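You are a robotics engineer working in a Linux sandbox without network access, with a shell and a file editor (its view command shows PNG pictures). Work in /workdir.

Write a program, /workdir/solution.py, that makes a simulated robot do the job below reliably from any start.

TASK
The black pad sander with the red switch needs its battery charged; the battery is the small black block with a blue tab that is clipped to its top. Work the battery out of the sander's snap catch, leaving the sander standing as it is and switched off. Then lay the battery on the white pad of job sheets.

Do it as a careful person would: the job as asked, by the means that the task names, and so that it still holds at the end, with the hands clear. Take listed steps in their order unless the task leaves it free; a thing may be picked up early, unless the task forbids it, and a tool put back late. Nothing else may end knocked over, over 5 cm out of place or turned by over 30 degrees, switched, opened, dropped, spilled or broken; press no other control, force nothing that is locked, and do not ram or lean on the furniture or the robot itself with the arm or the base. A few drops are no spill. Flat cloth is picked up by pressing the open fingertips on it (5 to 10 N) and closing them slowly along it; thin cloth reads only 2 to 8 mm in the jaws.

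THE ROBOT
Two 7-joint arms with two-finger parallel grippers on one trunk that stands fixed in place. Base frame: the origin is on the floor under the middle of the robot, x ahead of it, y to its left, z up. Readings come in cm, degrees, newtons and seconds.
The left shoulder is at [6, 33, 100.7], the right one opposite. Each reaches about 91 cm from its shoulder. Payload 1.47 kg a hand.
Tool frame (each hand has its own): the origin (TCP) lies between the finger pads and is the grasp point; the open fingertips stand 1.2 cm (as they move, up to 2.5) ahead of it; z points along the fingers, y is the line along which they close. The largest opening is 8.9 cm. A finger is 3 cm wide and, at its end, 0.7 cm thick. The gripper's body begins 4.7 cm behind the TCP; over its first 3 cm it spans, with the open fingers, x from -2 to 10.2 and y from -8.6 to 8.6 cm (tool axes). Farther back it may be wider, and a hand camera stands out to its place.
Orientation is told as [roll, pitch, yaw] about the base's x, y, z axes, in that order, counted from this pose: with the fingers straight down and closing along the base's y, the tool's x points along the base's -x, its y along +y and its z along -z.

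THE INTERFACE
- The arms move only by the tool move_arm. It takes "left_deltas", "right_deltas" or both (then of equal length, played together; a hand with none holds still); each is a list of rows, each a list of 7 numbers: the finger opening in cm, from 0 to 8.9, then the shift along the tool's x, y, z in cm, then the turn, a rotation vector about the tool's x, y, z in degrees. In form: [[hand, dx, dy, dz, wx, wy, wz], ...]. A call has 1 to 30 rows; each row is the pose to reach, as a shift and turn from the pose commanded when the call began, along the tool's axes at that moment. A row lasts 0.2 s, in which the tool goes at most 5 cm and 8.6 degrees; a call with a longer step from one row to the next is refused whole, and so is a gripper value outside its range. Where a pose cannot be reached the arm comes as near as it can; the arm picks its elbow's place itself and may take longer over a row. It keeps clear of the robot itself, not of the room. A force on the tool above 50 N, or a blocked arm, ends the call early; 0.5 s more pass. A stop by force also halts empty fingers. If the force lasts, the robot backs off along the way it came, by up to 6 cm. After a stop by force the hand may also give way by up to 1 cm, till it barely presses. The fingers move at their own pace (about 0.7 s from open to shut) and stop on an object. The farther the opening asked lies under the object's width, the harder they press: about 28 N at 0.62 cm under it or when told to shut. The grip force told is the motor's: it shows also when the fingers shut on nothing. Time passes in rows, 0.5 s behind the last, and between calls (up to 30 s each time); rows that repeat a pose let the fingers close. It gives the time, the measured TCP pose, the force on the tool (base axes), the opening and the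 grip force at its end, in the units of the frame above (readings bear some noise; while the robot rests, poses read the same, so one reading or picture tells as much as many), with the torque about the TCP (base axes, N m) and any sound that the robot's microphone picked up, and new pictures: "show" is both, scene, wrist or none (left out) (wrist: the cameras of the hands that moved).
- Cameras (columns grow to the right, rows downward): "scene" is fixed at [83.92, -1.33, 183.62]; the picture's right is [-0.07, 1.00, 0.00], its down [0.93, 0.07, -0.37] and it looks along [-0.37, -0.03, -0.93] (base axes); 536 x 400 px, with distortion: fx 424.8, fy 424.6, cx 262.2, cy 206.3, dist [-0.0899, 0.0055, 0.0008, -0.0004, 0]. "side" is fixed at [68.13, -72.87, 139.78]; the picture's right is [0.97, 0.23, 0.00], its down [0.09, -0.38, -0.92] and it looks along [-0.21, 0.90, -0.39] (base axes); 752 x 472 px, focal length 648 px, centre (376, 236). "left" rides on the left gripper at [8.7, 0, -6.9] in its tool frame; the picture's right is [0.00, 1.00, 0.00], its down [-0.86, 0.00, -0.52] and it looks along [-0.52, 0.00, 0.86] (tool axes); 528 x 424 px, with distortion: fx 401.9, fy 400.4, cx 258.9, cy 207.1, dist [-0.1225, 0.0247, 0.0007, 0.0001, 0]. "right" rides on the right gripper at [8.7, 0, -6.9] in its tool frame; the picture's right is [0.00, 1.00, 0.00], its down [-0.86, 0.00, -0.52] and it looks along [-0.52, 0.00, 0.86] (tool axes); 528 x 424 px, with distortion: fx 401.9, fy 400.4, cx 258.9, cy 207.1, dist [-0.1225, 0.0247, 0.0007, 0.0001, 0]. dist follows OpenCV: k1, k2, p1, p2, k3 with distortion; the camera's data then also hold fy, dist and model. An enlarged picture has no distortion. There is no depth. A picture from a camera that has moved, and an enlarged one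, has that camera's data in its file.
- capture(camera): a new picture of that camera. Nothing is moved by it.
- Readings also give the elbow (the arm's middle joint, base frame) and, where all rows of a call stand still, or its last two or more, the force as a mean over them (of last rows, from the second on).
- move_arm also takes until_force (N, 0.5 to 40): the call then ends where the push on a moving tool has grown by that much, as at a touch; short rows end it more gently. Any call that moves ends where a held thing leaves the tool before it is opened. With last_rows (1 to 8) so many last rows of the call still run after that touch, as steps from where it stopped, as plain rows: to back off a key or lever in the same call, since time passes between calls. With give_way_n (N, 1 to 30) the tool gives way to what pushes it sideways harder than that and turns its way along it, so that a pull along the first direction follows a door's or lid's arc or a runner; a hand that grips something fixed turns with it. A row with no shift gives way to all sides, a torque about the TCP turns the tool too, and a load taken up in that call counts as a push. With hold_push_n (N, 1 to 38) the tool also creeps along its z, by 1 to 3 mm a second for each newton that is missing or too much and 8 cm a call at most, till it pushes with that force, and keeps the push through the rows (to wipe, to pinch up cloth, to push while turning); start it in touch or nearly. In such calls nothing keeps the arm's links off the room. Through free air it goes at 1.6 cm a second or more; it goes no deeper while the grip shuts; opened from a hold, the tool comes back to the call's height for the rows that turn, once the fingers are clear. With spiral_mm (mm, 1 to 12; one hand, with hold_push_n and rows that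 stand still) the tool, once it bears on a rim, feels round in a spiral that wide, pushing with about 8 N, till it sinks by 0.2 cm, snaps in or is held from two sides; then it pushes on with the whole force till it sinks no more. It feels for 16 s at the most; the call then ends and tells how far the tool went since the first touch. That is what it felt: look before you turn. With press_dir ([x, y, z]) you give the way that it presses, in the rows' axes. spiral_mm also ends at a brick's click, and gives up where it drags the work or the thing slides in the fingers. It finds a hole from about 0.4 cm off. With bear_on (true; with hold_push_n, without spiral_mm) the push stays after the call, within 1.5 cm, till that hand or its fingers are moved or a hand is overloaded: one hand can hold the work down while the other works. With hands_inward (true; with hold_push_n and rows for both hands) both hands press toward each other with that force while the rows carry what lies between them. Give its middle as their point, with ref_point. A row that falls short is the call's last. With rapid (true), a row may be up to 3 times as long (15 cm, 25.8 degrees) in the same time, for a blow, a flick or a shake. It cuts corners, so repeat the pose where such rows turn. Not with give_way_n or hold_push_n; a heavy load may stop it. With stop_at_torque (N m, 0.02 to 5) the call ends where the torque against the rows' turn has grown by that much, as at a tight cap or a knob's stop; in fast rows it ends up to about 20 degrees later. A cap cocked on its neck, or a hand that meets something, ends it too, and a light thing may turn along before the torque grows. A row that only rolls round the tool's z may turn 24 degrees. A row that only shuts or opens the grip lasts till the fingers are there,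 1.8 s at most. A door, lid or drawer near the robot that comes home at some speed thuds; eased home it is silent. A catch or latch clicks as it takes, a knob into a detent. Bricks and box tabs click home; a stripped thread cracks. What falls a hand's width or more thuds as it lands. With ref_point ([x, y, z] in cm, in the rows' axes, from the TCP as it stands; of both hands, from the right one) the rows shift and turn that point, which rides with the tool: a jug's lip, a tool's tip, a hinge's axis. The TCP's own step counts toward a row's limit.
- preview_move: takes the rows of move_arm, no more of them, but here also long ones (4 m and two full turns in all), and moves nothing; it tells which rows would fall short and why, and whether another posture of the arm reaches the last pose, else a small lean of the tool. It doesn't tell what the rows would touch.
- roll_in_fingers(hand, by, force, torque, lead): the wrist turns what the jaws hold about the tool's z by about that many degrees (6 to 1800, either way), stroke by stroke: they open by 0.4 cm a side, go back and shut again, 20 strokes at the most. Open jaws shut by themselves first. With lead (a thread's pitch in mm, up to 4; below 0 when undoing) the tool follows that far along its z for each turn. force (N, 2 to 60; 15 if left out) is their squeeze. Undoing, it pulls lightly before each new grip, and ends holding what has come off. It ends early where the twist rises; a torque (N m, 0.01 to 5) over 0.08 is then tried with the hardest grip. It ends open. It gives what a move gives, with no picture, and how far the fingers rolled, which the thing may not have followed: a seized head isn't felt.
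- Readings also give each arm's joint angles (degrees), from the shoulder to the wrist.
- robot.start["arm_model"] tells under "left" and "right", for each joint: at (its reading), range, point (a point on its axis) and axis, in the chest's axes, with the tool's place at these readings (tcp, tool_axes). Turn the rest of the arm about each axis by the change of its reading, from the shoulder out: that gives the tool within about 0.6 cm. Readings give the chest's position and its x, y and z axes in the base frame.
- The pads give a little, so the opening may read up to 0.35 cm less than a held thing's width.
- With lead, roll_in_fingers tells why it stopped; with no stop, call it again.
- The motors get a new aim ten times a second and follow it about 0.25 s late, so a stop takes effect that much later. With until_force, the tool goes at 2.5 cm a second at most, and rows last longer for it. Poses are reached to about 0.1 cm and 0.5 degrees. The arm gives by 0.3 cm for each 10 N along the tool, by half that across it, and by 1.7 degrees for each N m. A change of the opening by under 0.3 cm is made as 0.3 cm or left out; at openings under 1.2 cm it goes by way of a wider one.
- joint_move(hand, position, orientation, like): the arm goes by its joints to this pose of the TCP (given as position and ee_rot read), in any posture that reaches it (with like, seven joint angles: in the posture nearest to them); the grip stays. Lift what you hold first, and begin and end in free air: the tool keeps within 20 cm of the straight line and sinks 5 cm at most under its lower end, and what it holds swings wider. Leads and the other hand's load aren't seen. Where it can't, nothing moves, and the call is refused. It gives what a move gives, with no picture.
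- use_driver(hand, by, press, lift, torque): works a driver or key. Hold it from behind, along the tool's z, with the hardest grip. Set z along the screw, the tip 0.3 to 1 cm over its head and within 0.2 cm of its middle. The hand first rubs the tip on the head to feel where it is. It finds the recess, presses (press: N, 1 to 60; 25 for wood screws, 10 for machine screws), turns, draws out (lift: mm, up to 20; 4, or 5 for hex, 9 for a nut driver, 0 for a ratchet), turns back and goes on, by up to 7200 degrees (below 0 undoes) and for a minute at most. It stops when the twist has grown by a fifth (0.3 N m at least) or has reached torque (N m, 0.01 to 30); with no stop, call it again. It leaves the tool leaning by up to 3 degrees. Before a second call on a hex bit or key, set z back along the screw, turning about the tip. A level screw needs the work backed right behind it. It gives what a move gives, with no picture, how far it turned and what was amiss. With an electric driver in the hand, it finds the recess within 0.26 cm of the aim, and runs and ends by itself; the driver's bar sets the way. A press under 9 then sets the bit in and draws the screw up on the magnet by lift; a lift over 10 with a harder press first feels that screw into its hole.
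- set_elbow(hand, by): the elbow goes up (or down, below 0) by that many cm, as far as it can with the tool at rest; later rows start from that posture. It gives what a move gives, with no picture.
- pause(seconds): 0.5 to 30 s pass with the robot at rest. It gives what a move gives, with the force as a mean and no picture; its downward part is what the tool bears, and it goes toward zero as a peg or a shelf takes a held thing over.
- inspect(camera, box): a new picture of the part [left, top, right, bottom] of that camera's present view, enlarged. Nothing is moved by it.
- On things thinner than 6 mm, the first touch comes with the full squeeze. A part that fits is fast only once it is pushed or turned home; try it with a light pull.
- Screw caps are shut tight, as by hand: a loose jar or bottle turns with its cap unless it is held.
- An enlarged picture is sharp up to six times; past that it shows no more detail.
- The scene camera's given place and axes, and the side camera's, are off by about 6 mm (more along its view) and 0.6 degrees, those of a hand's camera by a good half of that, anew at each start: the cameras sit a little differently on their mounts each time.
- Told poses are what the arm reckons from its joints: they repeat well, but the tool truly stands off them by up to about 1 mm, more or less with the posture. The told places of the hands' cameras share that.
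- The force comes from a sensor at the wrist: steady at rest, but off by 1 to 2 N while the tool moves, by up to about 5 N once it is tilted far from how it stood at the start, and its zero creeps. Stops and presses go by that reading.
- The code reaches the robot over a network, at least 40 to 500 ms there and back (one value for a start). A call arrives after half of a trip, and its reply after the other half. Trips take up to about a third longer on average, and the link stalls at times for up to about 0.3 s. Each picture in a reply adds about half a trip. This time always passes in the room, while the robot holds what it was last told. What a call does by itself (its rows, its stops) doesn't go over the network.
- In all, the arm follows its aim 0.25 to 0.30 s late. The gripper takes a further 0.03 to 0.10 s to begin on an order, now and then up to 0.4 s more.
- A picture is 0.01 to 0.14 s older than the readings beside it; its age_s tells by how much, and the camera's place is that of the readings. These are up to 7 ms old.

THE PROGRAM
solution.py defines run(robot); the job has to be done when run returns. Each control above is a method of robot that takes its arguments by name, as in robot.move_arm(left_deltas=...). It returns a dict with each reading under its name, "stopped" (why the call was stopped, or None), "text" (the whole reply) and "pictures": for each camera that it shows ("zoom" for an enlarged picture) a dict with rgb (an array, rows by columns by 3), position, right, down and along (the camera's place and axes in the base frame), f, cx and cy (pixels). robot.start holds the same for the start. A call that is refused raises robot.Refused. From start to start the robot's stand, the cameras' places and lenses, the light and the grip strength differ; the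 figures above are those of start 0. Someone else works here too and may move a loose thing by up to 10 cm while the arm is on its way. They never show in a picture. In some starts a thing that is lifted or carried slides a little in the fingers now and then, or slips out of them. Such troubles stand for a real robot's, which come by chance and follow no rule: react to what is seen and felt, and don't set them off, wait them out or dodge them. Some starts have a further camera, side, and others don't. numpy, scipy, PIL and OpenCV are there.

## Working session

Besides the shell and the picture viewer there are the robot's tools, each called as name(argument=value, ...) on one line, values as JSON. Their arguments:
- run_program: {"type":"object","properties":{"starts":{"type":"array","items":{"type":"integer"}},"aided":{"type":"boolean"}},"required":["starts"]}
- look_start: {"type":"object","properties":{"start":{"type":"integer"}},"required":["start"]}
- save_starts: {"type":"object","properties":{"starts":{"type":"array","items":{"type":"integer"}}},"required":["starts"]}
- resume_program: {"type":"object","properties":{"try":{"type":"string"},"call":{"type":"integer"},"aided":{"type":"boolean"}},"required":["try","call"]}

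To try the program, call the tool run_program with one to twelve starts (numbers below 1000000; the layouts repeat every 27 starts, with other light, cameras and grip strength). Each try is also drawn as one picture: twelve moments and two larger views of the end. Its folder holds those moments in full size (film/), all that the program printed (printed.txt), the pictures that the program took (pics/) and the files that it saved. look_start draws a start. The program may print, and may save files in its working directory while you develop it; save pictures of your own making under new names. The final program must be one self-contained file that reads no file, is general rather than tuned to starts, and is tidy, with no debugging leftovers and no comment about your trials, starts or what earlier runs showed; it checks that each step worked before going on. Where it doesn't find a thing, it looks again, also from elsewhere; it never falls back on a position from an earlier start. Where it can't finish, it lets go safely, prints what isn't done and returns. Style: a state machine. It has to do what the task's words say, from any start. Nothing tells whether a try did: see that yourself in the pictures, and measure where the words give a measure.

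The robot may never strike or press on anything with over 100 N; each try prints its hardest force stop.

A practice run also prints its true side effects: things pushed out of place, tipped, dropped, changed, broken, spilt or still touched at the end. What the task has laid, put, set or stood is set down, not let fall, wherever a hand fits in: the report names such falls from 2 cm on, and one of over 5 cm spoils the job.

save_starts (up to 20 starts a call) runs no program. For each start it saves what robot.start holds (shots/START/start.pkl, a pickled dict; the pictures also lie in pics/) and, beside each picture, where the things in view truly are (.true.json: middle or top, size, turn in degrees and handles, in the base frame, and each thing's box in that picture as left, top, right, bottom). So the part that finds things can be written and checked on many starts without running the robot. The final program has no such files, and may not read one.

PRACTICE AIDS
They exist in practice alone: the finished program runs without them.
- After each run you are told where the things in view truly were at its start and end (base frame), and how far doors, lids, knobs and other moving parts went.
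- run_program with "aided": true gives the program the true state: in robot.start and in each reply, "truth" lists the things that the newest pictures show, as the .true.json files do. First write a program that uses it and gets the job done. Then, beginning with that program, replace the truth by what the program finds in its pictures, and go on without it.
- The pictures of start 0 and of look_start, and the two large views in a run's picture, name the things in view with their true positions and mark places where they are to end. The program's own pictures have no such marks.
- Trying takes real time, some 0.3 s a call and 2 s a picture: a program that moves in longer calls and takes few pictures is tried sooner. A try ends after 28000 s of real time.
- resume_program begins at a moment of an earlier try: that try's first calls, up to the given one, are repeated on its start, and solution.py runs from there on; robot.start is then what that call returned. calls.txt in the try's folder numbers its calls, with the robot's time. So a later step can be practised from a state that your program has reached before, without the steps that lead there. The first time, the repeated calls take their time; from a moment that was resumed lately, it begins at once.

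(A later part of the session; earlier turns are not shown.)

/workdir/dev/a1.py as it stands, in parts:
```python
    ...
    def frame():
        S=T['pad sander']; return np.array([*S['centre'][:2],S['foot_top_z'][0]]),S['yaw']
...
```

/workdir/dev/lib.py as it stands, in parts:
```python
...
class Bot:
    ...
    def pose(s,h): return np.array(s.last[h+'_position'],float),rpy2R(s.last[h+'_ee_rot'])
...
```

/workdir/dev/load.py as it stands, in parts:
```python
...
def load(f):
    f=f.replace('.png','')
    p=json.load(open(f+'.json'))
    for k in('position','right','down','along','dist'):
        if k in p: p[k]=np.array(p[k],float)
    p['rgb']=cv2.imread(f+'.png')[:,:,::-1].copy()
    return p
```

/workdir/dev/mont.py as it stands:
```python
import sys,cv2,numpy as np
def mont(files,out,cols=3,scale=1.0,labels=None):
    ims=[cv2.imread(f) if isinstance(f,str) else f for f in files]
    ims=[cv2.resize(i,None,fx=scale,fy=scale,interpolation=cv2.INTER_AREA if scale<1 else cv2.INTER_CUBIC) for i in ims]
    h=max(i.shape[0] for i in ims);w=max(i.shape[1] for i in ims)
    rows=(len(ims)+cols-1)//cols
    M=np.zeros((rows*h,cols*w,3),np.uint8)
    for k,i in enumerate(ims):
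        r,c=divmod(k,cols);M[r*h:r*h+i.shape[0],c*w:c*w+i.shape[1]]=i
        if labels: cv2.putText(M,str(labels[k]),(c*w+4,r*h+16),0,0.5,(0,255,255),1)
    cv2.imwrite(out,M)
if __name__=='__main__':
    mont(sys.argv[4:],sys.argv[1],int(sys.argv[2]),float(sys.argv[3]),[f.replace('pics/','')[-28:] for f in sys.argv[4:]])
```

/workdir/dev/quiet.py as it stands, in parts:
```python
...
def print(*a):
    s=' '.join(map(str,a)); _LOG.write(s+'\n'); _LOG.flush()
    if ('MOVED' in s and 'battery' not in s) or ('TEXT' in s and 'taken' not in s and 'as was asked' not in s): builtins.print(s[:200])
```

View /workdir/dev/m1.png

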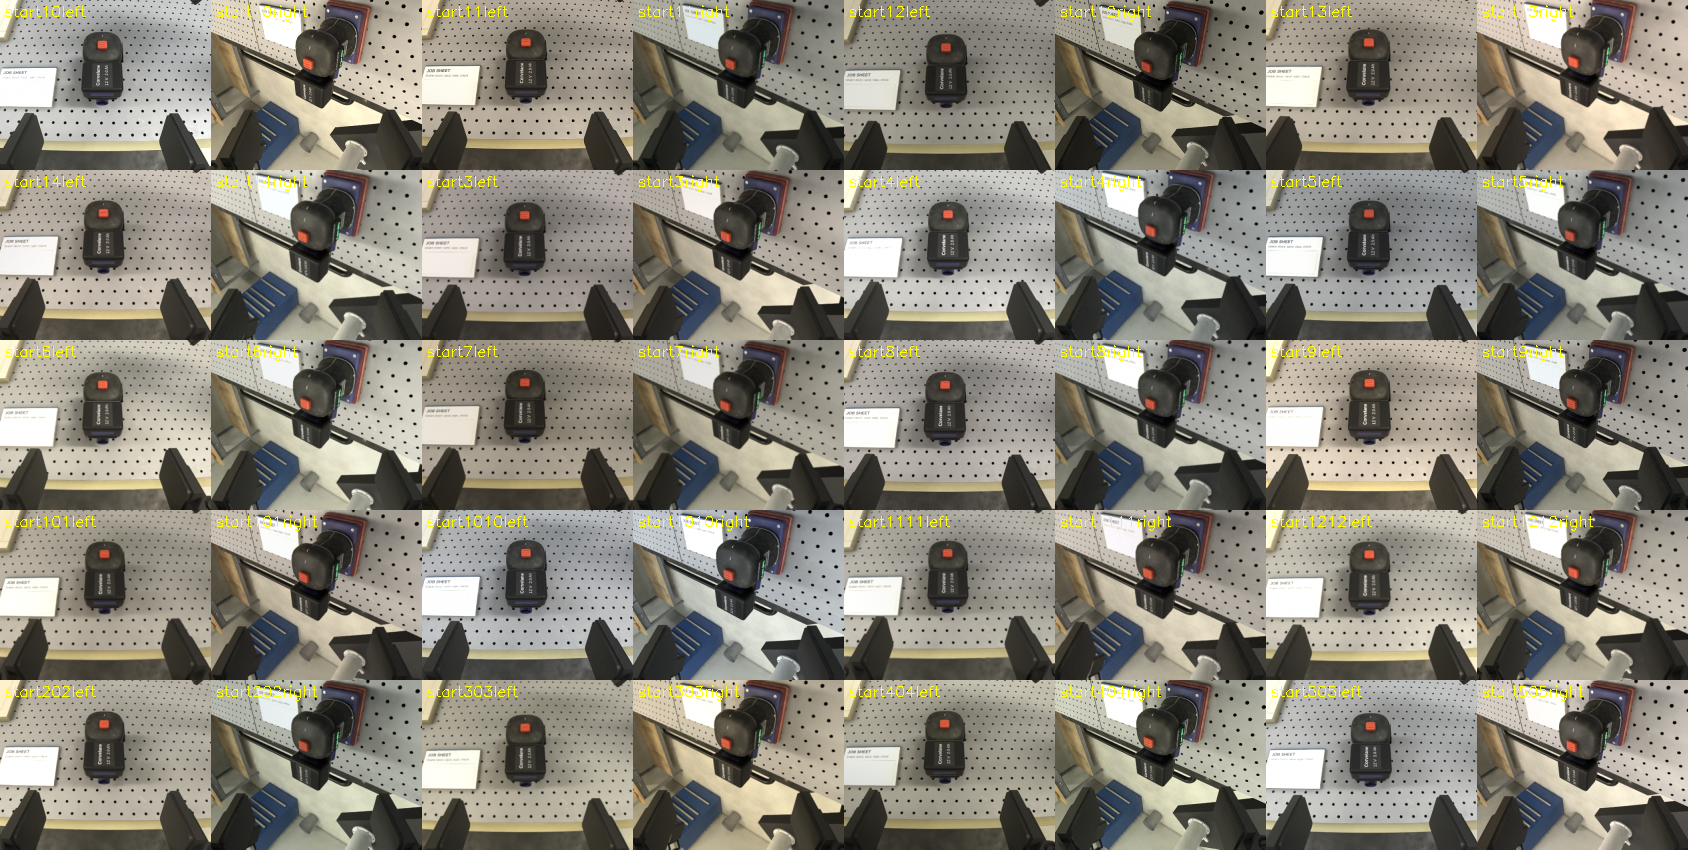

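View /workdir/dev/m2.png

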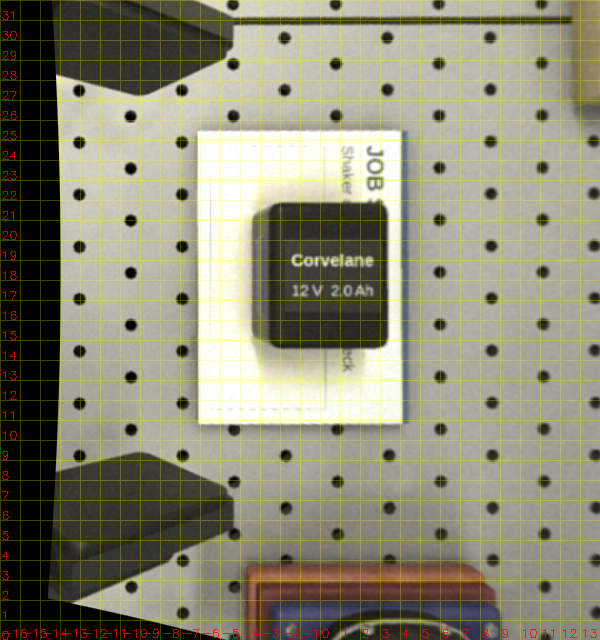

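```bash
cd /workdir; mkdir -p dev/src; cat > dev/src/1_geom.py <<'E'
"""Take the battery off the pad sander and lay it on the pad of job sheets.

One hand steadies the sander by its head, the other pulls the battery straight up
out of the catch and sets it down.  Things are found by fitting outline models to
the pictures.  Lengths are in cm, angles in degrees, forces in newtons.
"""
import itertools
from typing import NamedTuple

import cv2
import numpy as np
from scipy.spatial import cKDTree
from scipy.spatial.transform import Rotation

# ---------------------------------------------------------------- geometry

UP = np.array([0.0, 0.0, 1.0])
DOWN_POSE = np.diag([-1.0, 1.0, -1.0])


def turn(axis, degrees):
    c, s = np.cos(np.radians(degrees)), np.sin(np.radians(degrees))
    return np.array({"x": [[1, 0, 0], [0, c, -s], [0, s, c]],
                     "y": [[c, 0, s], [0, 1, 0], [-s, 0, c]],
                     "z": [[c, -s, 0], [s, c, 0], [0, 0, 1]]}[axis])


def unit(vector):
    return np.asarray(vector, float) / np.linalg.norm(vector)


def wrap(angle, period=360):
    return (angle + period / 2) % period - period / 2


def ramp(value, low, high):
    return np.clip((value - low) / (high - low), 0, 1)


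class Place(NamedTuple):
    """Where an upright thing stands: its origin, on its support, and its heading."""
    at: np.ndarray
    yaw: float

    def to_base(self, points):
        return self.at + np.asarray(points, float) @ turn("z", self.yaw).T

    def to_local(self, points):
        return (points - self.at) @ turn("z", self.yaw)


class Pose(NamedTuple):
    """A pose of the tool: the TCP and the tool's axes as columns."""
    at: np.ndarray
    axes: np.ndarray

    def to_base(self, points):
        return self.at + np.asarray(points, float) @ self.axes.T

    def shifted(self, shift):
        return Pose(self.at + shift, self.axes)

    def back(self, distance):
        return self.shifted(-distance * self.axes[:, 2])

    def turn_to(self, other):
        """The rotation vector, in tool axes, that leads to the other pose."""
        return Rotation.from_matrix(self.axes.T @ other.axes).as_rotvec(degrees=True)

    def towards(self, other, share):
        spin = Rotation.from_rotvec(share * self.turn_to(other), degrees=True)
        return Pose(self.at + share * (other.at - self.at), self.axes @ spin.as_matrix())

    def line_to(self, other, step, angle_step=6.0):
        count = max(1, np.linalg.norm(other.at - self.at) / step,
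                    np.linalg.norm(self.turn_to(other)) / angle_step)
        shares = np.linspace(0, 1, int(np.ceil(count)) + 1)[1:]
        return [self.towards(other, share) for share in shares]


def tool_axes(heading, pitch, roll=0.0):
    """Fingers down and camera toward the heading; pitch leans the wrist that way."""
    return turn("z", heading) @ turn("x", roll) @ turn("y", pitch) @ np.diag([1.0, -1, -1])


def box(xs, ys, zs):
    return np.array(list(itertools.product(xs, ys, zs)), float)


def loft(squareness, *sections):
    """A convex body through rounded-square sections (x, half length, half width, z)."""
    angles = np.radians(np.arange(0, 360, 15))
    c, s = np.cos(angles), np.sin(angles)
    radius = (np.abs(c) ** squareness + np.abs(s) ** squareness) ** (-1 / squareness)
    return np.vstack([np.column_stack([x + a * radius * c, b * radius * s, np.full(24, z)])
                      for x, a, b, z in sections])


def block(size, foot=(0, 0, 0), bevel=0.25):
    """A box with bevelled edges, given by its size and the middle of its underside."""
    half = np.array(size) / 2
    corners = box((-1, 1), (-1, 1), (-1, 1))
    faces = [corners * (half - bevel + bevel * axis) for axis in np.eye(3)]
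    return np.vstack(faces) + foot + half[2] * UP


E
cat > dev/src/2_things.py <<'E'
# ---------------------------------------------------------------- the things

DARK, RED, SWITCH, WHITE = 1, 2, 3, 4


class Model(NamedTuple):
    """Convex parts with their colours, from the bottom up."""
    parts: list
    span: float     # width of the piece of picture in which it is fitted
    period: float   # turn after which it looks the same

    @property
    def middle(self):
        points = np.vstack([part for _, part in self.parts])
        return (points.min(0) + points.max(0)) / 2


# The sander's x runs from the battery to the nose.
BATTERY_SIZE = (5.0, 6.2, 3.4)
BATTERY_SEAT = np.array([-4.75, 0.0, 9.7])
HEAD_MIDDLE = np.array([1.7, -0.1, 10.0])
HEAD_WIDTH = 7.4
SWITCH_MIDDLE = np.array([1.05, 0.0, 12.7])
SANDER_HEIGHT = 13.1
PAD_SIZE = (14.0, 10.0, 0.8)

SANDER_BODY = [
    (RED, loft(14, (1.6, 5.6, 4.0, 0.0), (1.6, 5.6, 4.0, 1.0), (1.6, 5.4, 3.8, 1.7))),
    (DARK, loft(12, (1.6, 5.1, 3.6, 1.7), (1.6, 5.1, 3.6, 2.5))),
    (DARK, loft(2.6, (1.6, 3.6, 3.4, 2.5), (1.6, 3.6, 3.4, 3.8), (1.6, 2.9, 2.8, 5.3))),
    (DARK, loft(2, (0, 1.2, 1.2, -6.5), (0.3, 1.2, 1.2, -1.0)) @ turn("y", 90).T + 4.7 * UP),
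    (DARK, loft(2.6, (1.6, 2.9, 2.8, 5.3), (1.6, 2.9, 2.8, 8.4))),
    (DARK, block((6.2, 5.2, 1.3), (-4.1, 0, 8.4))),
    (DARK, block((3.4, 1.0, 2.0), (1.6, -3.1, 8.0), 0.05)),
    (DARK, loft(2.6, (1.6, 3.0, 2.9, 8.2), (1.6, 3.6, 3.4, 9.3), (1.6, 3.7, 3.5, 10.6),
                (1.6, 3.2, 3.0, 11.7), (1.6, 1.9, 1.8, 12.3))),
    (SWITCH, block((1.7, 1.4, 0.8), SWITCH_MIDDLE - 0.45 * UP, 0.15)),
]
BARE_SANDER = Model(SANDER_BODY, 26, 360)
SANDER = Model(SANDER_BODY + [(DARK, block(BATTERY_SIZE, BATTERY_SEAT))], 26, 360)
PAD = Model([(WHITE, block(PAD_SIZE, bevel=0))], 30, 180)


E
cat > dev/src/3_vision.py <<'E'
# ---------------------------------------------------------------- vision

class View:
    """A picture, its camera, and the robot's convex parts that may hide things in it."""

    def __init__(self, picture, robot_parts):
        self.eye = np.array(picture["position"], float)
        self.axes = np.array([picture[key] for key in ("right", "down", "along")], float)
        self.focal = np.array([picture["f"], picture.get("fy", picture["f"])], float)
        self.centre = np.array([picture["cx"], picture["cy"]], float)
        self.dist = np.array(picture.get("dist", np.zeros(5)), float)
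        self.robot_parts = robot_parts
        rgb = np.asarray(picture["rgb"], np.float32)
        grey = rgb.mean(2)
        light = rgb[grey >= np.percentile(grey, 60)]
        self.rgb = rgb / np.maximum(np.median(light, axis=0), 1)

    def pixels(self, directions):
        """Where directions from the eye show in the picture; -1 if far outside."""
        local = directions @ self.axes.T
        xy = local[..., :2] / np.maximum(local[..., 2:], 1e-6)
        r2 = np.minimum((xy ** 2).sum(-1, keepdims=True), 9)
        k1, k2, _, _, k3 = self.dist
        uv = xy * (1 + r2 * (k1 + r2 * (k2 + r2 * k3))) * self.focal + self.centre
        return np.where(r2 < 1.2, uv, -1).astype(np.float32)

    def ray(self, pixel):
        seen = (np.array(pixel, float) - self.centre) / self.focal
        x, y = cv2.undistortPoints(seen.reshape(1, 1, 2), np.eye(3), self.dist).ravel()
        return unit(np.array([x, y, 1.0]) @ self.axes)


def redness(rgb):
    return (rgb[..., 0] - rgb[..., 1:].max(-1)) / (rgb[..., 0] + 0.15)


class Patch:
    """The piece of a view round a point, redrawn without distortion at a fixed scale."""

    def __init__(self, view, point, span, size, hidden=()):
        self.eye, self.size = view.eye, size
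        distance = np.linalg.norm(point - view.eye)
        along = unit(point - view.eye)
        right = unit(np.cross(view.axes[1], along))
        self.axes = np.array([right, np.cross(along, right), along])
        self.scale = size / span
        self.focal = self.scale * distance
        steps = (np.arange(size) - size / 2) / self.focal
        grid = np.dstack([*np.meshgrid(steps, steps), np.ones((size, size))])
        uv = view.pixels(grid @ self.axes)
        rows, columns = view.rgb.shape[:2]
        blur = 0.4 * view.focal[0] / self.focal
        source = cv2.GaussianBlur(view.rgb, (0, 0), max(blur, 0.5))
        self.rgb = cv2.remap(source, uv[..., 0], uv[..., 1], cv2.INTER_LINEAR)
        cover = np.zeros((size, size), np.uint8)
        for part in [*view.robot_parts, *hidden]:
            depth = (part - self.eye) @ along
            if 0.5 < depth.min() < distance + span / 2:
                self.fill(cover, part, 1)
        self.valid = ((uv >= 0) & (uv <= (columns - 1, rows - 1))).all(2) & (cover == 0)
        self.evidence = self.weigh_colours() * self.valid
        self.index = np.arange(size * size).reshape(size, size)

    def weigh_colours(self):
        """For each colour and pixel: from -1 (it is not that colour) to +1 (it is)."""
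        grey = self.rgb[..., :2].mean(2)
        known = grey[self.valid] if self.valid.any() else np.ones(1)
        bench = max(np.median(known[known >= 0.5 * np.percentile(known, 90)]), 0.05)
        paper = max(np.percentile(known, 96), 1.1 * bench)
        reds = redness(self.rgb / bench)
        red = ramp(reds, 0.12, 0.28)
        switch = ramp(reds, 0.2, 0.4) * ramp(self.rgb[..., 0] / bench, 0.35, 0.65)
        dark = (1 - ramp(grey / bench, 0.4, 0.65)) * (1 - red)
        white = ramp((grey - bench) / (paper - bench), 0.35, 0.7) * (1 - red)
        self.shares = np.stack([np.zeros_like(red), dark, red, switch, white])
        weights = np.array([0, 1, 1, 4, 1], np.float32)[:, None, None]
        return (2 * self.shares - 1) * weights

    def fill(self, canvas, points, value):
        local = (points - self.eye) @ self.axes.T
        uv = local[:, :2] / np.maximum(local[:, 2:], 0.5) * self.focal + self.size / 2
        outline = cv2.convexHull(np.round(np.clip(uv, -2e3, 2e3) * 16).astype(np.int32))
        cv2.fillConvexPoly(canvas, outline, value, shift=4)

    def draw(self, model, place):
        labels = np.zeros((self.size, self.size), np.uint8)
        axes = turn("z", place.yaw).T
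        for colour, part in model.parts:
            self.fill(labels, place.at + part @ axes, colour)
        return labels

    def score(self, model, place):
        labels = self.draw(model, place).astype(np.intp)
        return self.evidence.take(labels * self.size ** 2 + self.index).sum()

    def judge(self, model, place):
        """How well the outline is filled, how clear its rim is, how much of it is seen."""
        labels = self.draw(model, place)
        shape = (labels > 0).astype(np.uint8)
        inside = (shape > 0) & self.valid
        reach = [2 * round(width * self.scale) + 1 for width in (0.3, 1.5)]
        near, far = (cv2.dilate(shape, np.ones((n, n), np.uint8)) for n in reach)
        rim = (far > near) & self.valid
        if not inside.any() or not rim.any():
            return 0.0, 0.0, 0.0
        filled = self.shares.take(labels.astype(np.intp) * self.size ** 2 + self.index)
        main_colour = np.bincount(labels[inside]).argmax()
        clear = 1 - self.shares[main_colour][rim].mean()
        return filled[inside].mean(), clear, rim.sum() / (far > near).sum()


def climb(patch, model, place, directions, steps):
    """Pattern search for the best place: shifts along the directions, and turns."""
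    pivot = model.middle
    moves = [(d, 0.0) for d in directions] + [(np.zeros(3), 8.0)]
    best = patch.score(model, place)
    for step in steps:
        for _ in range(12):
            before = best
            for (shift, angle), sign in itertools.product(moves, (step, -step)):
                yaw = place.yaw + sign * angle
                trial = Place(place.to_base(pivot) + sign * shift - turn("z", yaw) @ pivot, yaw)
                score = patch.score(model, trial)
                if score > best:
                    best, place = score, trial
            if best == before:
                break
    return place, best
E
cat > dev/src/4_arm.py <<'E'
# ---------------------------------------------------------------- the robot's body

OPEN = 8.9


def hand_boxes(opening):
    """The hand as boxes (x, y and z ranges) in the tool's frame."""
    half = opening / 2
    tip = np.sqrt(5.5 ** 2 - (half - 0.9) ** 2) - 3.0
    boxes = [((-2.4, 2.4), (-5.2, 5.2), (-8.0, -4.6)),
             ((-3.8, 3.8), (-5.2, 5.2), (-16.0, -8.0)),
             ((-5.8, -3.5), (-1.7, 1.7), (-12.2, -7.8)),
             ((7.0, 10.6), (-1.4, 1.4), (-10.4, -6.2)),
             ((3.5, 7.5), (-0.6, 0.6), (-13.0, -9.0)),
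             ((-4.0, 4.0), (-4.0, 4.0), (-28.0, -16.0))]
    for side in (-1, 1):
        boxes.append(((-1.6, 1.6), (side * half, side * (half + 1.5)), (tip - 4.0, tip)))
        boxes.append(((-1.6, 1.6), (side * half, side * (half + 2.6)), (-6.0, tip - 4.0)))
        boxes.append(((-1.0, 1.0), (side * 5.0, side * (6.8 + 0.4 * half)), (-9.0, tip - 5.6)))
    return boxes


class Kinematics:
    """Forward and inverse kinematics of one arm, from the robot's own arm model."""

    def __init__(self, start, side):
        model = start["arm_model"][side]
        self.zero, self.limits, self.points = (np.array(model[k]) for k in ("at", "range", "point"))
        self.joint_axes = np.array([unit(axis) for axis in model["axis"]])
        tool = Rotation.from_matrix(np.array(model["tool_axes"]).T).as_matrix()
        self.tool = Pose(np.array(model["tcp"]), tool)
        self.chest = Pose(np.array(start["chest position"]), np.array(start["chest axes"]).T)
        self.shoulder = self.chest.to_base(self.points[0])

    def forward(self, angles):
        """The tool's pose, and a point and the axis of each joint."""
        link, points, axes = self.chest, [], []
        spins = Rotation.from_rotvec(self.joint_axes * (angles - self.zero)[:, None], degrees=True)
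        for point, axis, spin in zip(self.points, self.joint_axes, spins.as_matrix()):
            points.append(link.to_base(point))
            axes.append(link.axes @ axis)
            link = Pose(link.to_base(point - spin @ point), link.axes @ spin)
        tool = Pose(link.to_base(self.tool.at), link.axes @ self.tool.axes)
        return tool, np.array(points), np.array(axes)

    def links(self, angles):
        """Convex parts that enclose the upper arm, the forearm and the wrist."""
        _, points, _ = self.forward(angles)
        ball = np.vstack([7.5 * np.eye(3), -7.5 * np.eye(3), box(*[(-4.5, 4.5)] * 3)])
        return [np.vstack([points[a] + ball, points[b] + ball]) for a, b in ((1, 3), (3, 5), (5, 5))]
E
cat > dev/vload.py <<'E'
import sys,glob,pickle,time,json; sys.path.insert(0,'/workdir/dev')
for _f in sorted(glob.glob('/workdir/dev/src/[1-5]*.py')): exec(compile(open(_f).read(),_f,'exec'))
from mont import mont
np.set_printoptions(precision=2,suppress=True,linewidth=170)
def logs(pat='0[01][0-9]'):
    for d in sorted(glob.glob(f'/workdir/runs/{pat}_start*/log.pkl')):
        yield d.split('/')[-2],pickle.load(open(d,'rb'))
def parts_of(start,read):
    out=[]
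    for h in('left','right'):
        P=Pose(np.array(read[h+'_position']),Rotation.from_euler('xyz',read[h+'_ee_rot'],degrees=True).as_matrix()@DOWN_POSE)
        out+=[P.to_base(box(*b)) for b in hand_boxes(read[h+'_gripper_width'])]
        out+=Kinematics(start,h).links(np.array(read[h+'_joint angles']))
    return out
def tplace(t): return Place(np.array([*t['centre'][:2],t['foot_top_z'][0]]),t['yaw'])
def show(patch,model=None,place=None,up=2):
    im=np.clip(patch.rgb[:,:,::-1]*170,0,255); im=(255*(im/255)**.7).astype(np.uint8)
    im[~patch.valid]=im[~patch.valid]//2+np.array([60,40,0],np.uint8)
    im=cv2.resize(im,None,fx=up,fy=up,interpolation=cv2.INTER_LINEAR)
    if model is not None:
        lab=cv2.resize(patch.draw(model,place),None,fx=up,fy=up,interpolation=cv2.INTER_NEAREST)
        e=(lab!=np.roll(lab,1,0))|(lab!=np.roll(lab,1,1)); im[e]=(0,255,0)
    return im
E
cat > dev/v1.py <<'E'
from vload import *
ims=[];lab=[]
for k,(n,L) in enumerate(logs()):
    if k!=int(sys.argv[1]): continue
    for e in L['log'][:4]:
        P=tplace(e['truth']['pad sander']); parts=parts_of(L['start'],e['read'])
        for c,p in e['pics'].items():
            v=View(p,parts); t=time.time()
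            pa=Patch(v,P.to_base(SANDER.middle),26,260)
            Q,s=climb(pa,SANDER,P,[pa.axes[0],pa.axes[1],pa.axes[2]*np.linalg.norm(v.eye-P.at)/12],[.5,.25,.12,.06])
            print(n,e['tag'],c,pa.axes@(Q.to_base(SANDER.middle)-P.to_base(SANDER.middle)),round(Q.yaw-P.yaw,1),np.array(pa.judge(SANDER,Q)),round(time.time()-t,2))
            ims.append(show(pa,SANDER,Q)); lab.append(e['tag']+c)
mont(ims[:9],'/workdir/dev/m1.png',3,1,lab)
E
cd dev; python3 v1.py 0
```

```text
008_start0 far scene [ 0.13 -0.13  1.48] -0.1 [0.8  0.98 1.  ] 0.05
008_start0 far left [-0.13 -0.31  0.  ] 0.5 [0.92 0.97 1.  ] 0.03
008_start0 far right [-0.25  0.06  0.34] 0.0 [0.91 0.89 0.88] 0.03
008_start0 near scene [ 0.18 -0.12  1.95] 0.0 [0.78 0.98 0.81] 0.03
008_start0 near left [-0.19 -0.25  0.  ] -0.5 [0.92 0.96 1.  ] 0.04
008_start0 near right [-0.06  0.38 -0.41] 1.0 [0.91 0.89 0.86] 0.04
008_start0 held left [-0.19 -0.25  0.32] 0.6 [0.94 0.95 0.58] 0.04
008_start0 held right [-0.06  0.31 -0.2 ] 0.0 [0.95 0.92 0.48] 0.04
008_start0 around left [-0.25 -0.07 -0.  ] 1.0 [0.87 0.95 0.26] 0.03
```

View /workdir/dev/m1.png

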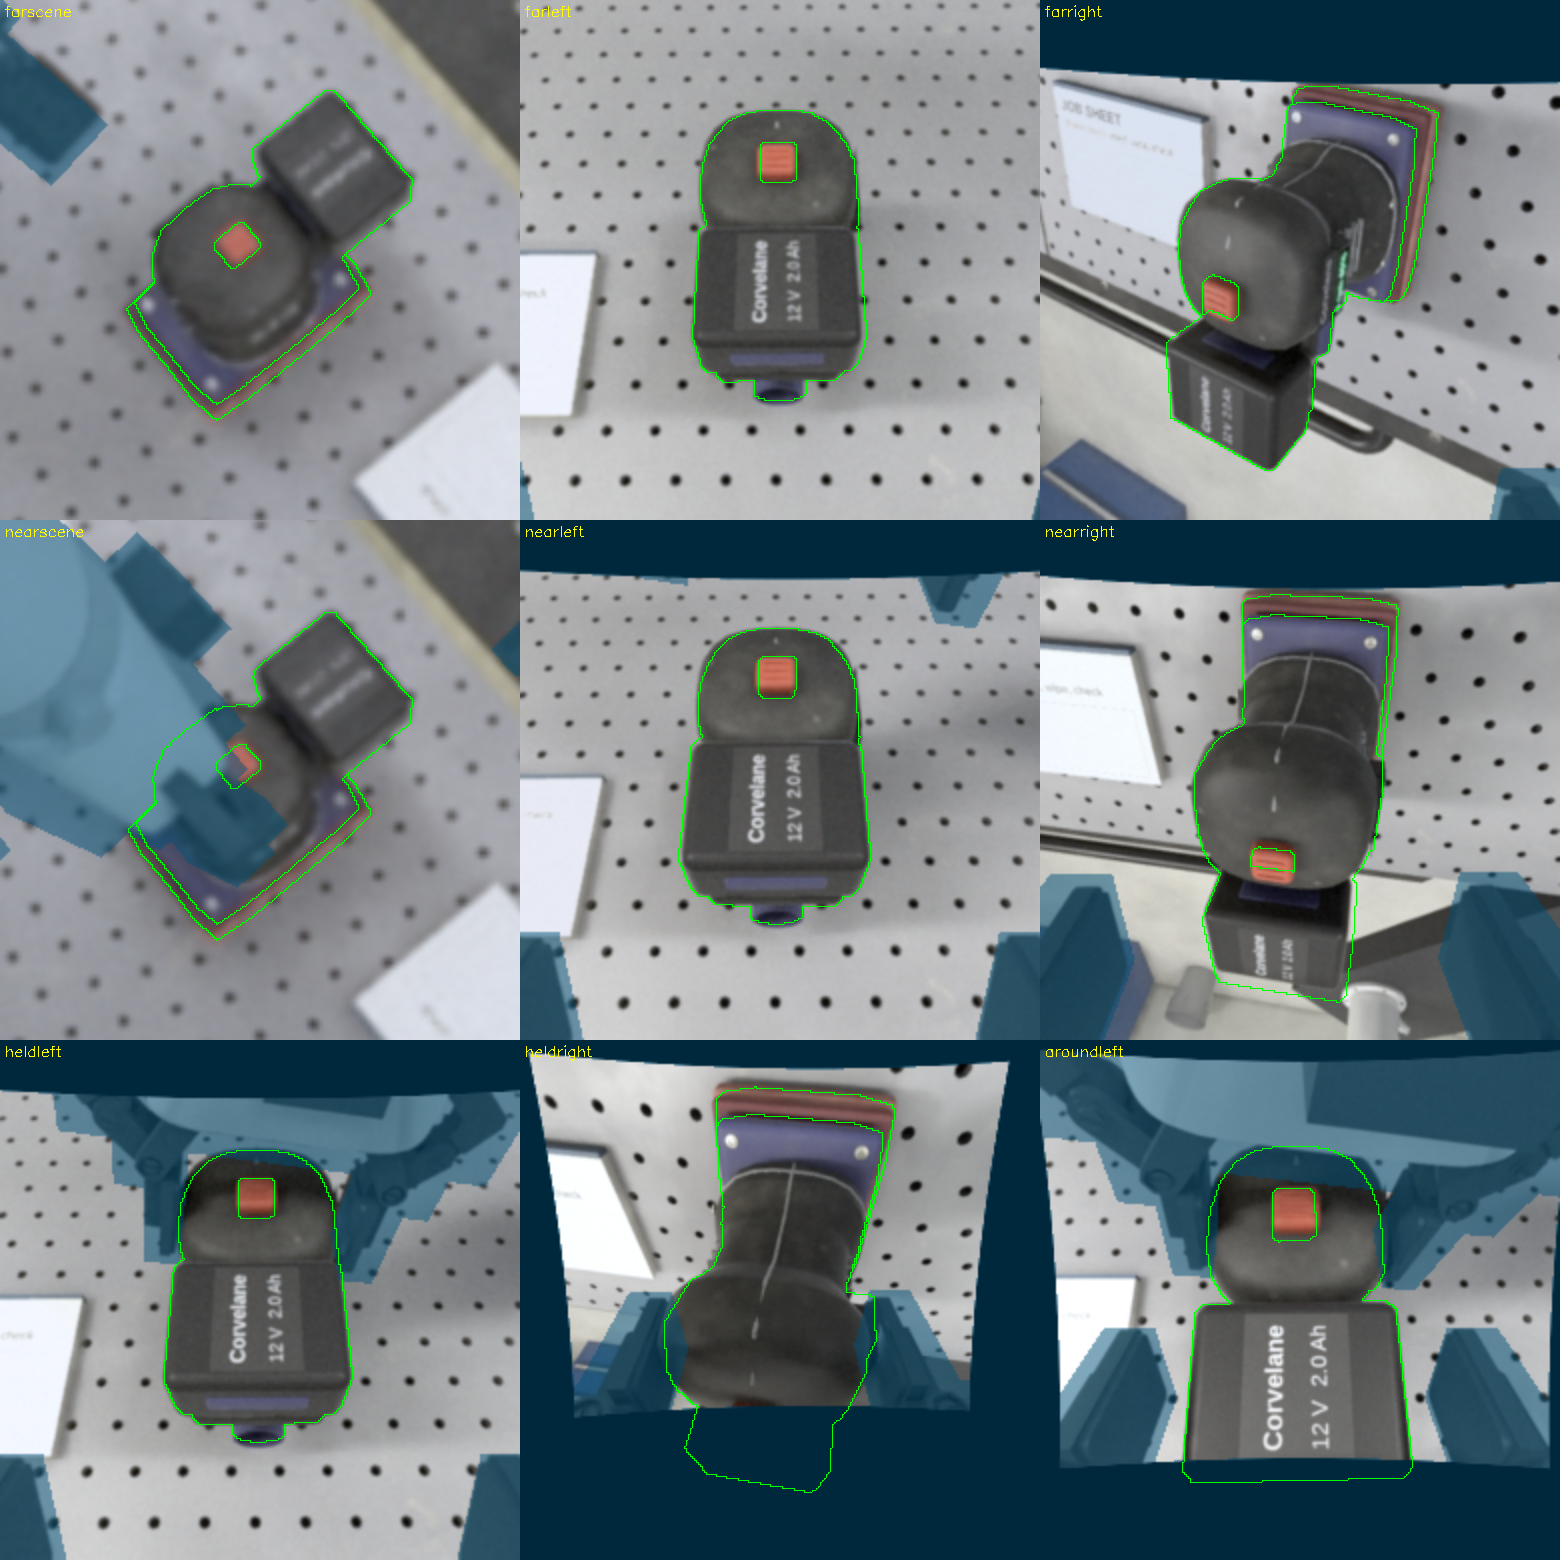

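```bash
cd /workdir && ls dev dev/src runs && cat dev/src/1_geom.py dev/src/2_things.py
```

```text
dev:
a1.py
e1.py
e2.py
e3.py
e4.py
e5.py
kin.py
lib.py
load.py
m1.png
m2.png
mont.py
ortho.py
quiet.py
src
summ.py
t_ik.py
v1.py
vis0.py
vload.py

dev/src:
1_geom.py
2_things.py
3_vision.py
4_arm.py

runs:
003_start0
004_start0
005_start2
006_start0
007_start2
008_start0
008_start1
008_start2
009_start10
009_start11
009_start12
009_start13
009_start14
009_start3
009_start4
009_start5
009_start6
009_start7
009_start8
009_start9
010_start101
010_start1010
010_start1111
010_start1212
010_start202
010_start303
010_start404
010_start505
010_start606
010_start707
010_start808
010_start909
"""Take the battery off the pad sander and lay it on the pad of job sheets.

One hand steadies the sander by its head, the other pulls the battery straight up
out of the catch and sets it down.  Things are found by fitting outline models to
the pictures.  Lengths are in cm, angles in degrees, forces in newtons.
"""
import itertools
from typing import NamedTuple

import cv2
import numpy as np
from scipy.spatial import cKDTree
from scipy.spatial.transform import Rotation

# ---------------------------------------------------------------- geometry

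UP = np.array([0.0, 0.0, 1.0])
DOWN_POSE = np.diag([-1.0, 1.0, -1.0])


def turn(axis, degrees):
    c, s = np.cos(np.radians(degrees)), np.sin(np.radians(degrees))
    return np.array({"x": [[1, 0, 0], [0, c, -s], [0, s, c]],
                     "y": [[c, 0, s], [0, 1, 0], [-s, 0, c]],
                     "z": [[c, -s, 0], [s, c, 0], [0, 0, 1]]}[axis])


def unit(vector):
    return np.asarray(vector, float) / np.linalg.norm(vector)


def wrap(angle, period=360):
    return (angle + period / 2) % period - period / 2


def ramp(value, low, high):
    return np.clip((value - low) / (high - low), 0, 1)


class Place(NamedTuple):
    """Where an upright thing stands: its origin, on its support, and its heading."""
    at: np.ndarray
    yaw: float

    def to_base(self, points):
        return self.at + np.asarray(points, float) @ turn("z", self.yaw).T

    def to_local(self, points):
        return (points - self.at) @ turn("z", self.yaw)


class Pose(NamedTuple):
    """A pose of the tool: the TCP and the tool's axes as columns."""
    at: np.ndarray
    axes: np.ndarray

    def to_base(self, points):
        return self.at + np.asarray(points, float) @ self.axes.T

    def shifted(self, shift):
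        return Pose(self.at + shift, self.axes)

    def back(self, distance):
        return self.shifted(-distance * self.axes[:, 2])

    def turn_to(self, other):
        """The rotation vector, in tool axes, that leads to the other pose."""
        return Rotation.from_matrix(self.axes.T @ other.axes).as_rotvec(degrees=True)

    def towards(self, other, share):
        spin = Rotation.from_rotvec(share * self.turn_to(other), degrees=True)
        return Pose(self.at + share * (other.at - self.at), self.axes @ spin.as_matrix())

    def line_to(self, other, step, angle_step=6.0):
        count = max(1, np.linalg.norm(other.at - self.at) / step,
                    np.linalg.norm(self.turn_to(other)) / angle_step)
        shares = np.linspace(0, 1, int(np.ceil(count)) + 1)[1:]
        return [self.towards(other, share) for share in shares]


def tool_axes(heading, pitch, roll=0.0):
    """Fingers down and camera toward the heading; pitch leans the wrist that way."""
    return turn("z", heading) @ turn("x", roll) @ turn("y", pitch) @ np.diag([1.0, -1, -1])


def box(xs, ys, zs):
    return np.array(list(itertools.product(xs, ys, zs)), float)


def loft(squareness, *sections):
    """A convex body through rounded-square sections (x, half length, half width, z)."""
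    angles = np.radians(np.arange(0, 360, 15))
    c, s = np.cos(angles), np.sin(angles)
    radius = (np.abs(c) ** squareness + np.abs(s) ** squareness) ** (-1 / squareness)
    return np.vstack([np.column_stack([x + a * radius * c, b * radius * s, np.full(24, z)])
                      for x, a, b, z in sections])


def block(size, foot=(0, 0, 0), bevel=0.25):
    """A box with bevelled edges, given by its size and the middle of its underside."""
    half = np.array(size) / 2
    corners = box((-1, 1), (-1, 1), (-1, 1))
    faces = [corners * (half - bevel + bevel * axis) for axis in np.eye(3)]
    return np.vstack(faces) + foot + half[2] * UP


# ---------------------------------------------------------------- the things

DARK, RED, SWITCH, WHITE = 1, 2, 3, 4


class Model(NamedTuple):
    """Convex parts with their colours, from the bottom up."""
    parts: list
    span: float     # width of the piece of picture in which it is fitted
    period: float   # turn after which it looks the same

    @property
    def middle(self):
        points = np.vstack([part for _, part in self.parts])
        return (points.min(0) + points.max(0)) / 2


# The sander's x runs from the battery to the nose.
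BATTERY_SIZE = (5.0, 6.2, 3.4)
BATTERY_SEAT = np.array([-4.75, 0.0, 9.7])
HEAD_MIDDLE = np.array([1.7, -0.1, 10.0])
HEAD_WIDTH = 7.4
SWITCH_MIDDLE = np.array([1.05, 0.0, 12.7])
SANDER_HEIGHT = 13.1
PAD_SIZE = (14.0, 10.0, 0.8)

SANDER_BODY = [
    (RED, loft(14, (1.6, 5.6, 4.0, 0.0), (1.6, 5.6, 4.0, 1.0), (1.6, 5.4, 3.8, 1.7))),
    (DARK, loft(12, (1.6, 5.1, 3.6, 1.7), (1.6, 5.1, 3.6, 2.5))),
    (DARK, loft(2.6, (1.6, 3.6, 3.4, 2.5), (1.6, 3.6, 3.4, 3.8), (1.6, 2.9, 2.8, 5.3))),
    (DARK, loft(2, (0, 1.2, 1.2, -6.5), (0.3, 1.2, 1.2, -1.0)) @ turn("y", 90).T + 4.7 * UP),
    (DARK, loft(2.6, (1.6, 2.9, 2.8, 5.3), (1.6, 2.9, 2.8, 8.4))),
    (DARK, block((6.2, 5.2, 1.3), (-4.1, 0, 8.4))),
    (DARK, block((3.4, 1.0, 2.0), (1.6, -3.1, 8.0), 0.05)),
    (DARK, loft(2.6, (1.6, 3.0, 2.9, 8.2), (1.6, 3.6, 3.4, 9.3), (1.6, 3.7, 3.5, 10.6),
                (1.6, 3.2, 3.0, 11.7), (1.6, 1.9, 1.8, 12.3))),
    (SWITCH, block((1.7, 1.4, 0.8), SWITCH_MIDDLE - 0.45 * UP, 0.15)),
]
BARE_SANDER = Model(SANDER_BODY, 26, 360)
SANDER = Model(SANDER_BODY + [(DARK, block(BATTERY_SIZE, BATTERY_SEAT))], 26, 360)
PAD = Model([(WHITE, block(PAD_SIZE, bevel=0))], 30, 180)
```

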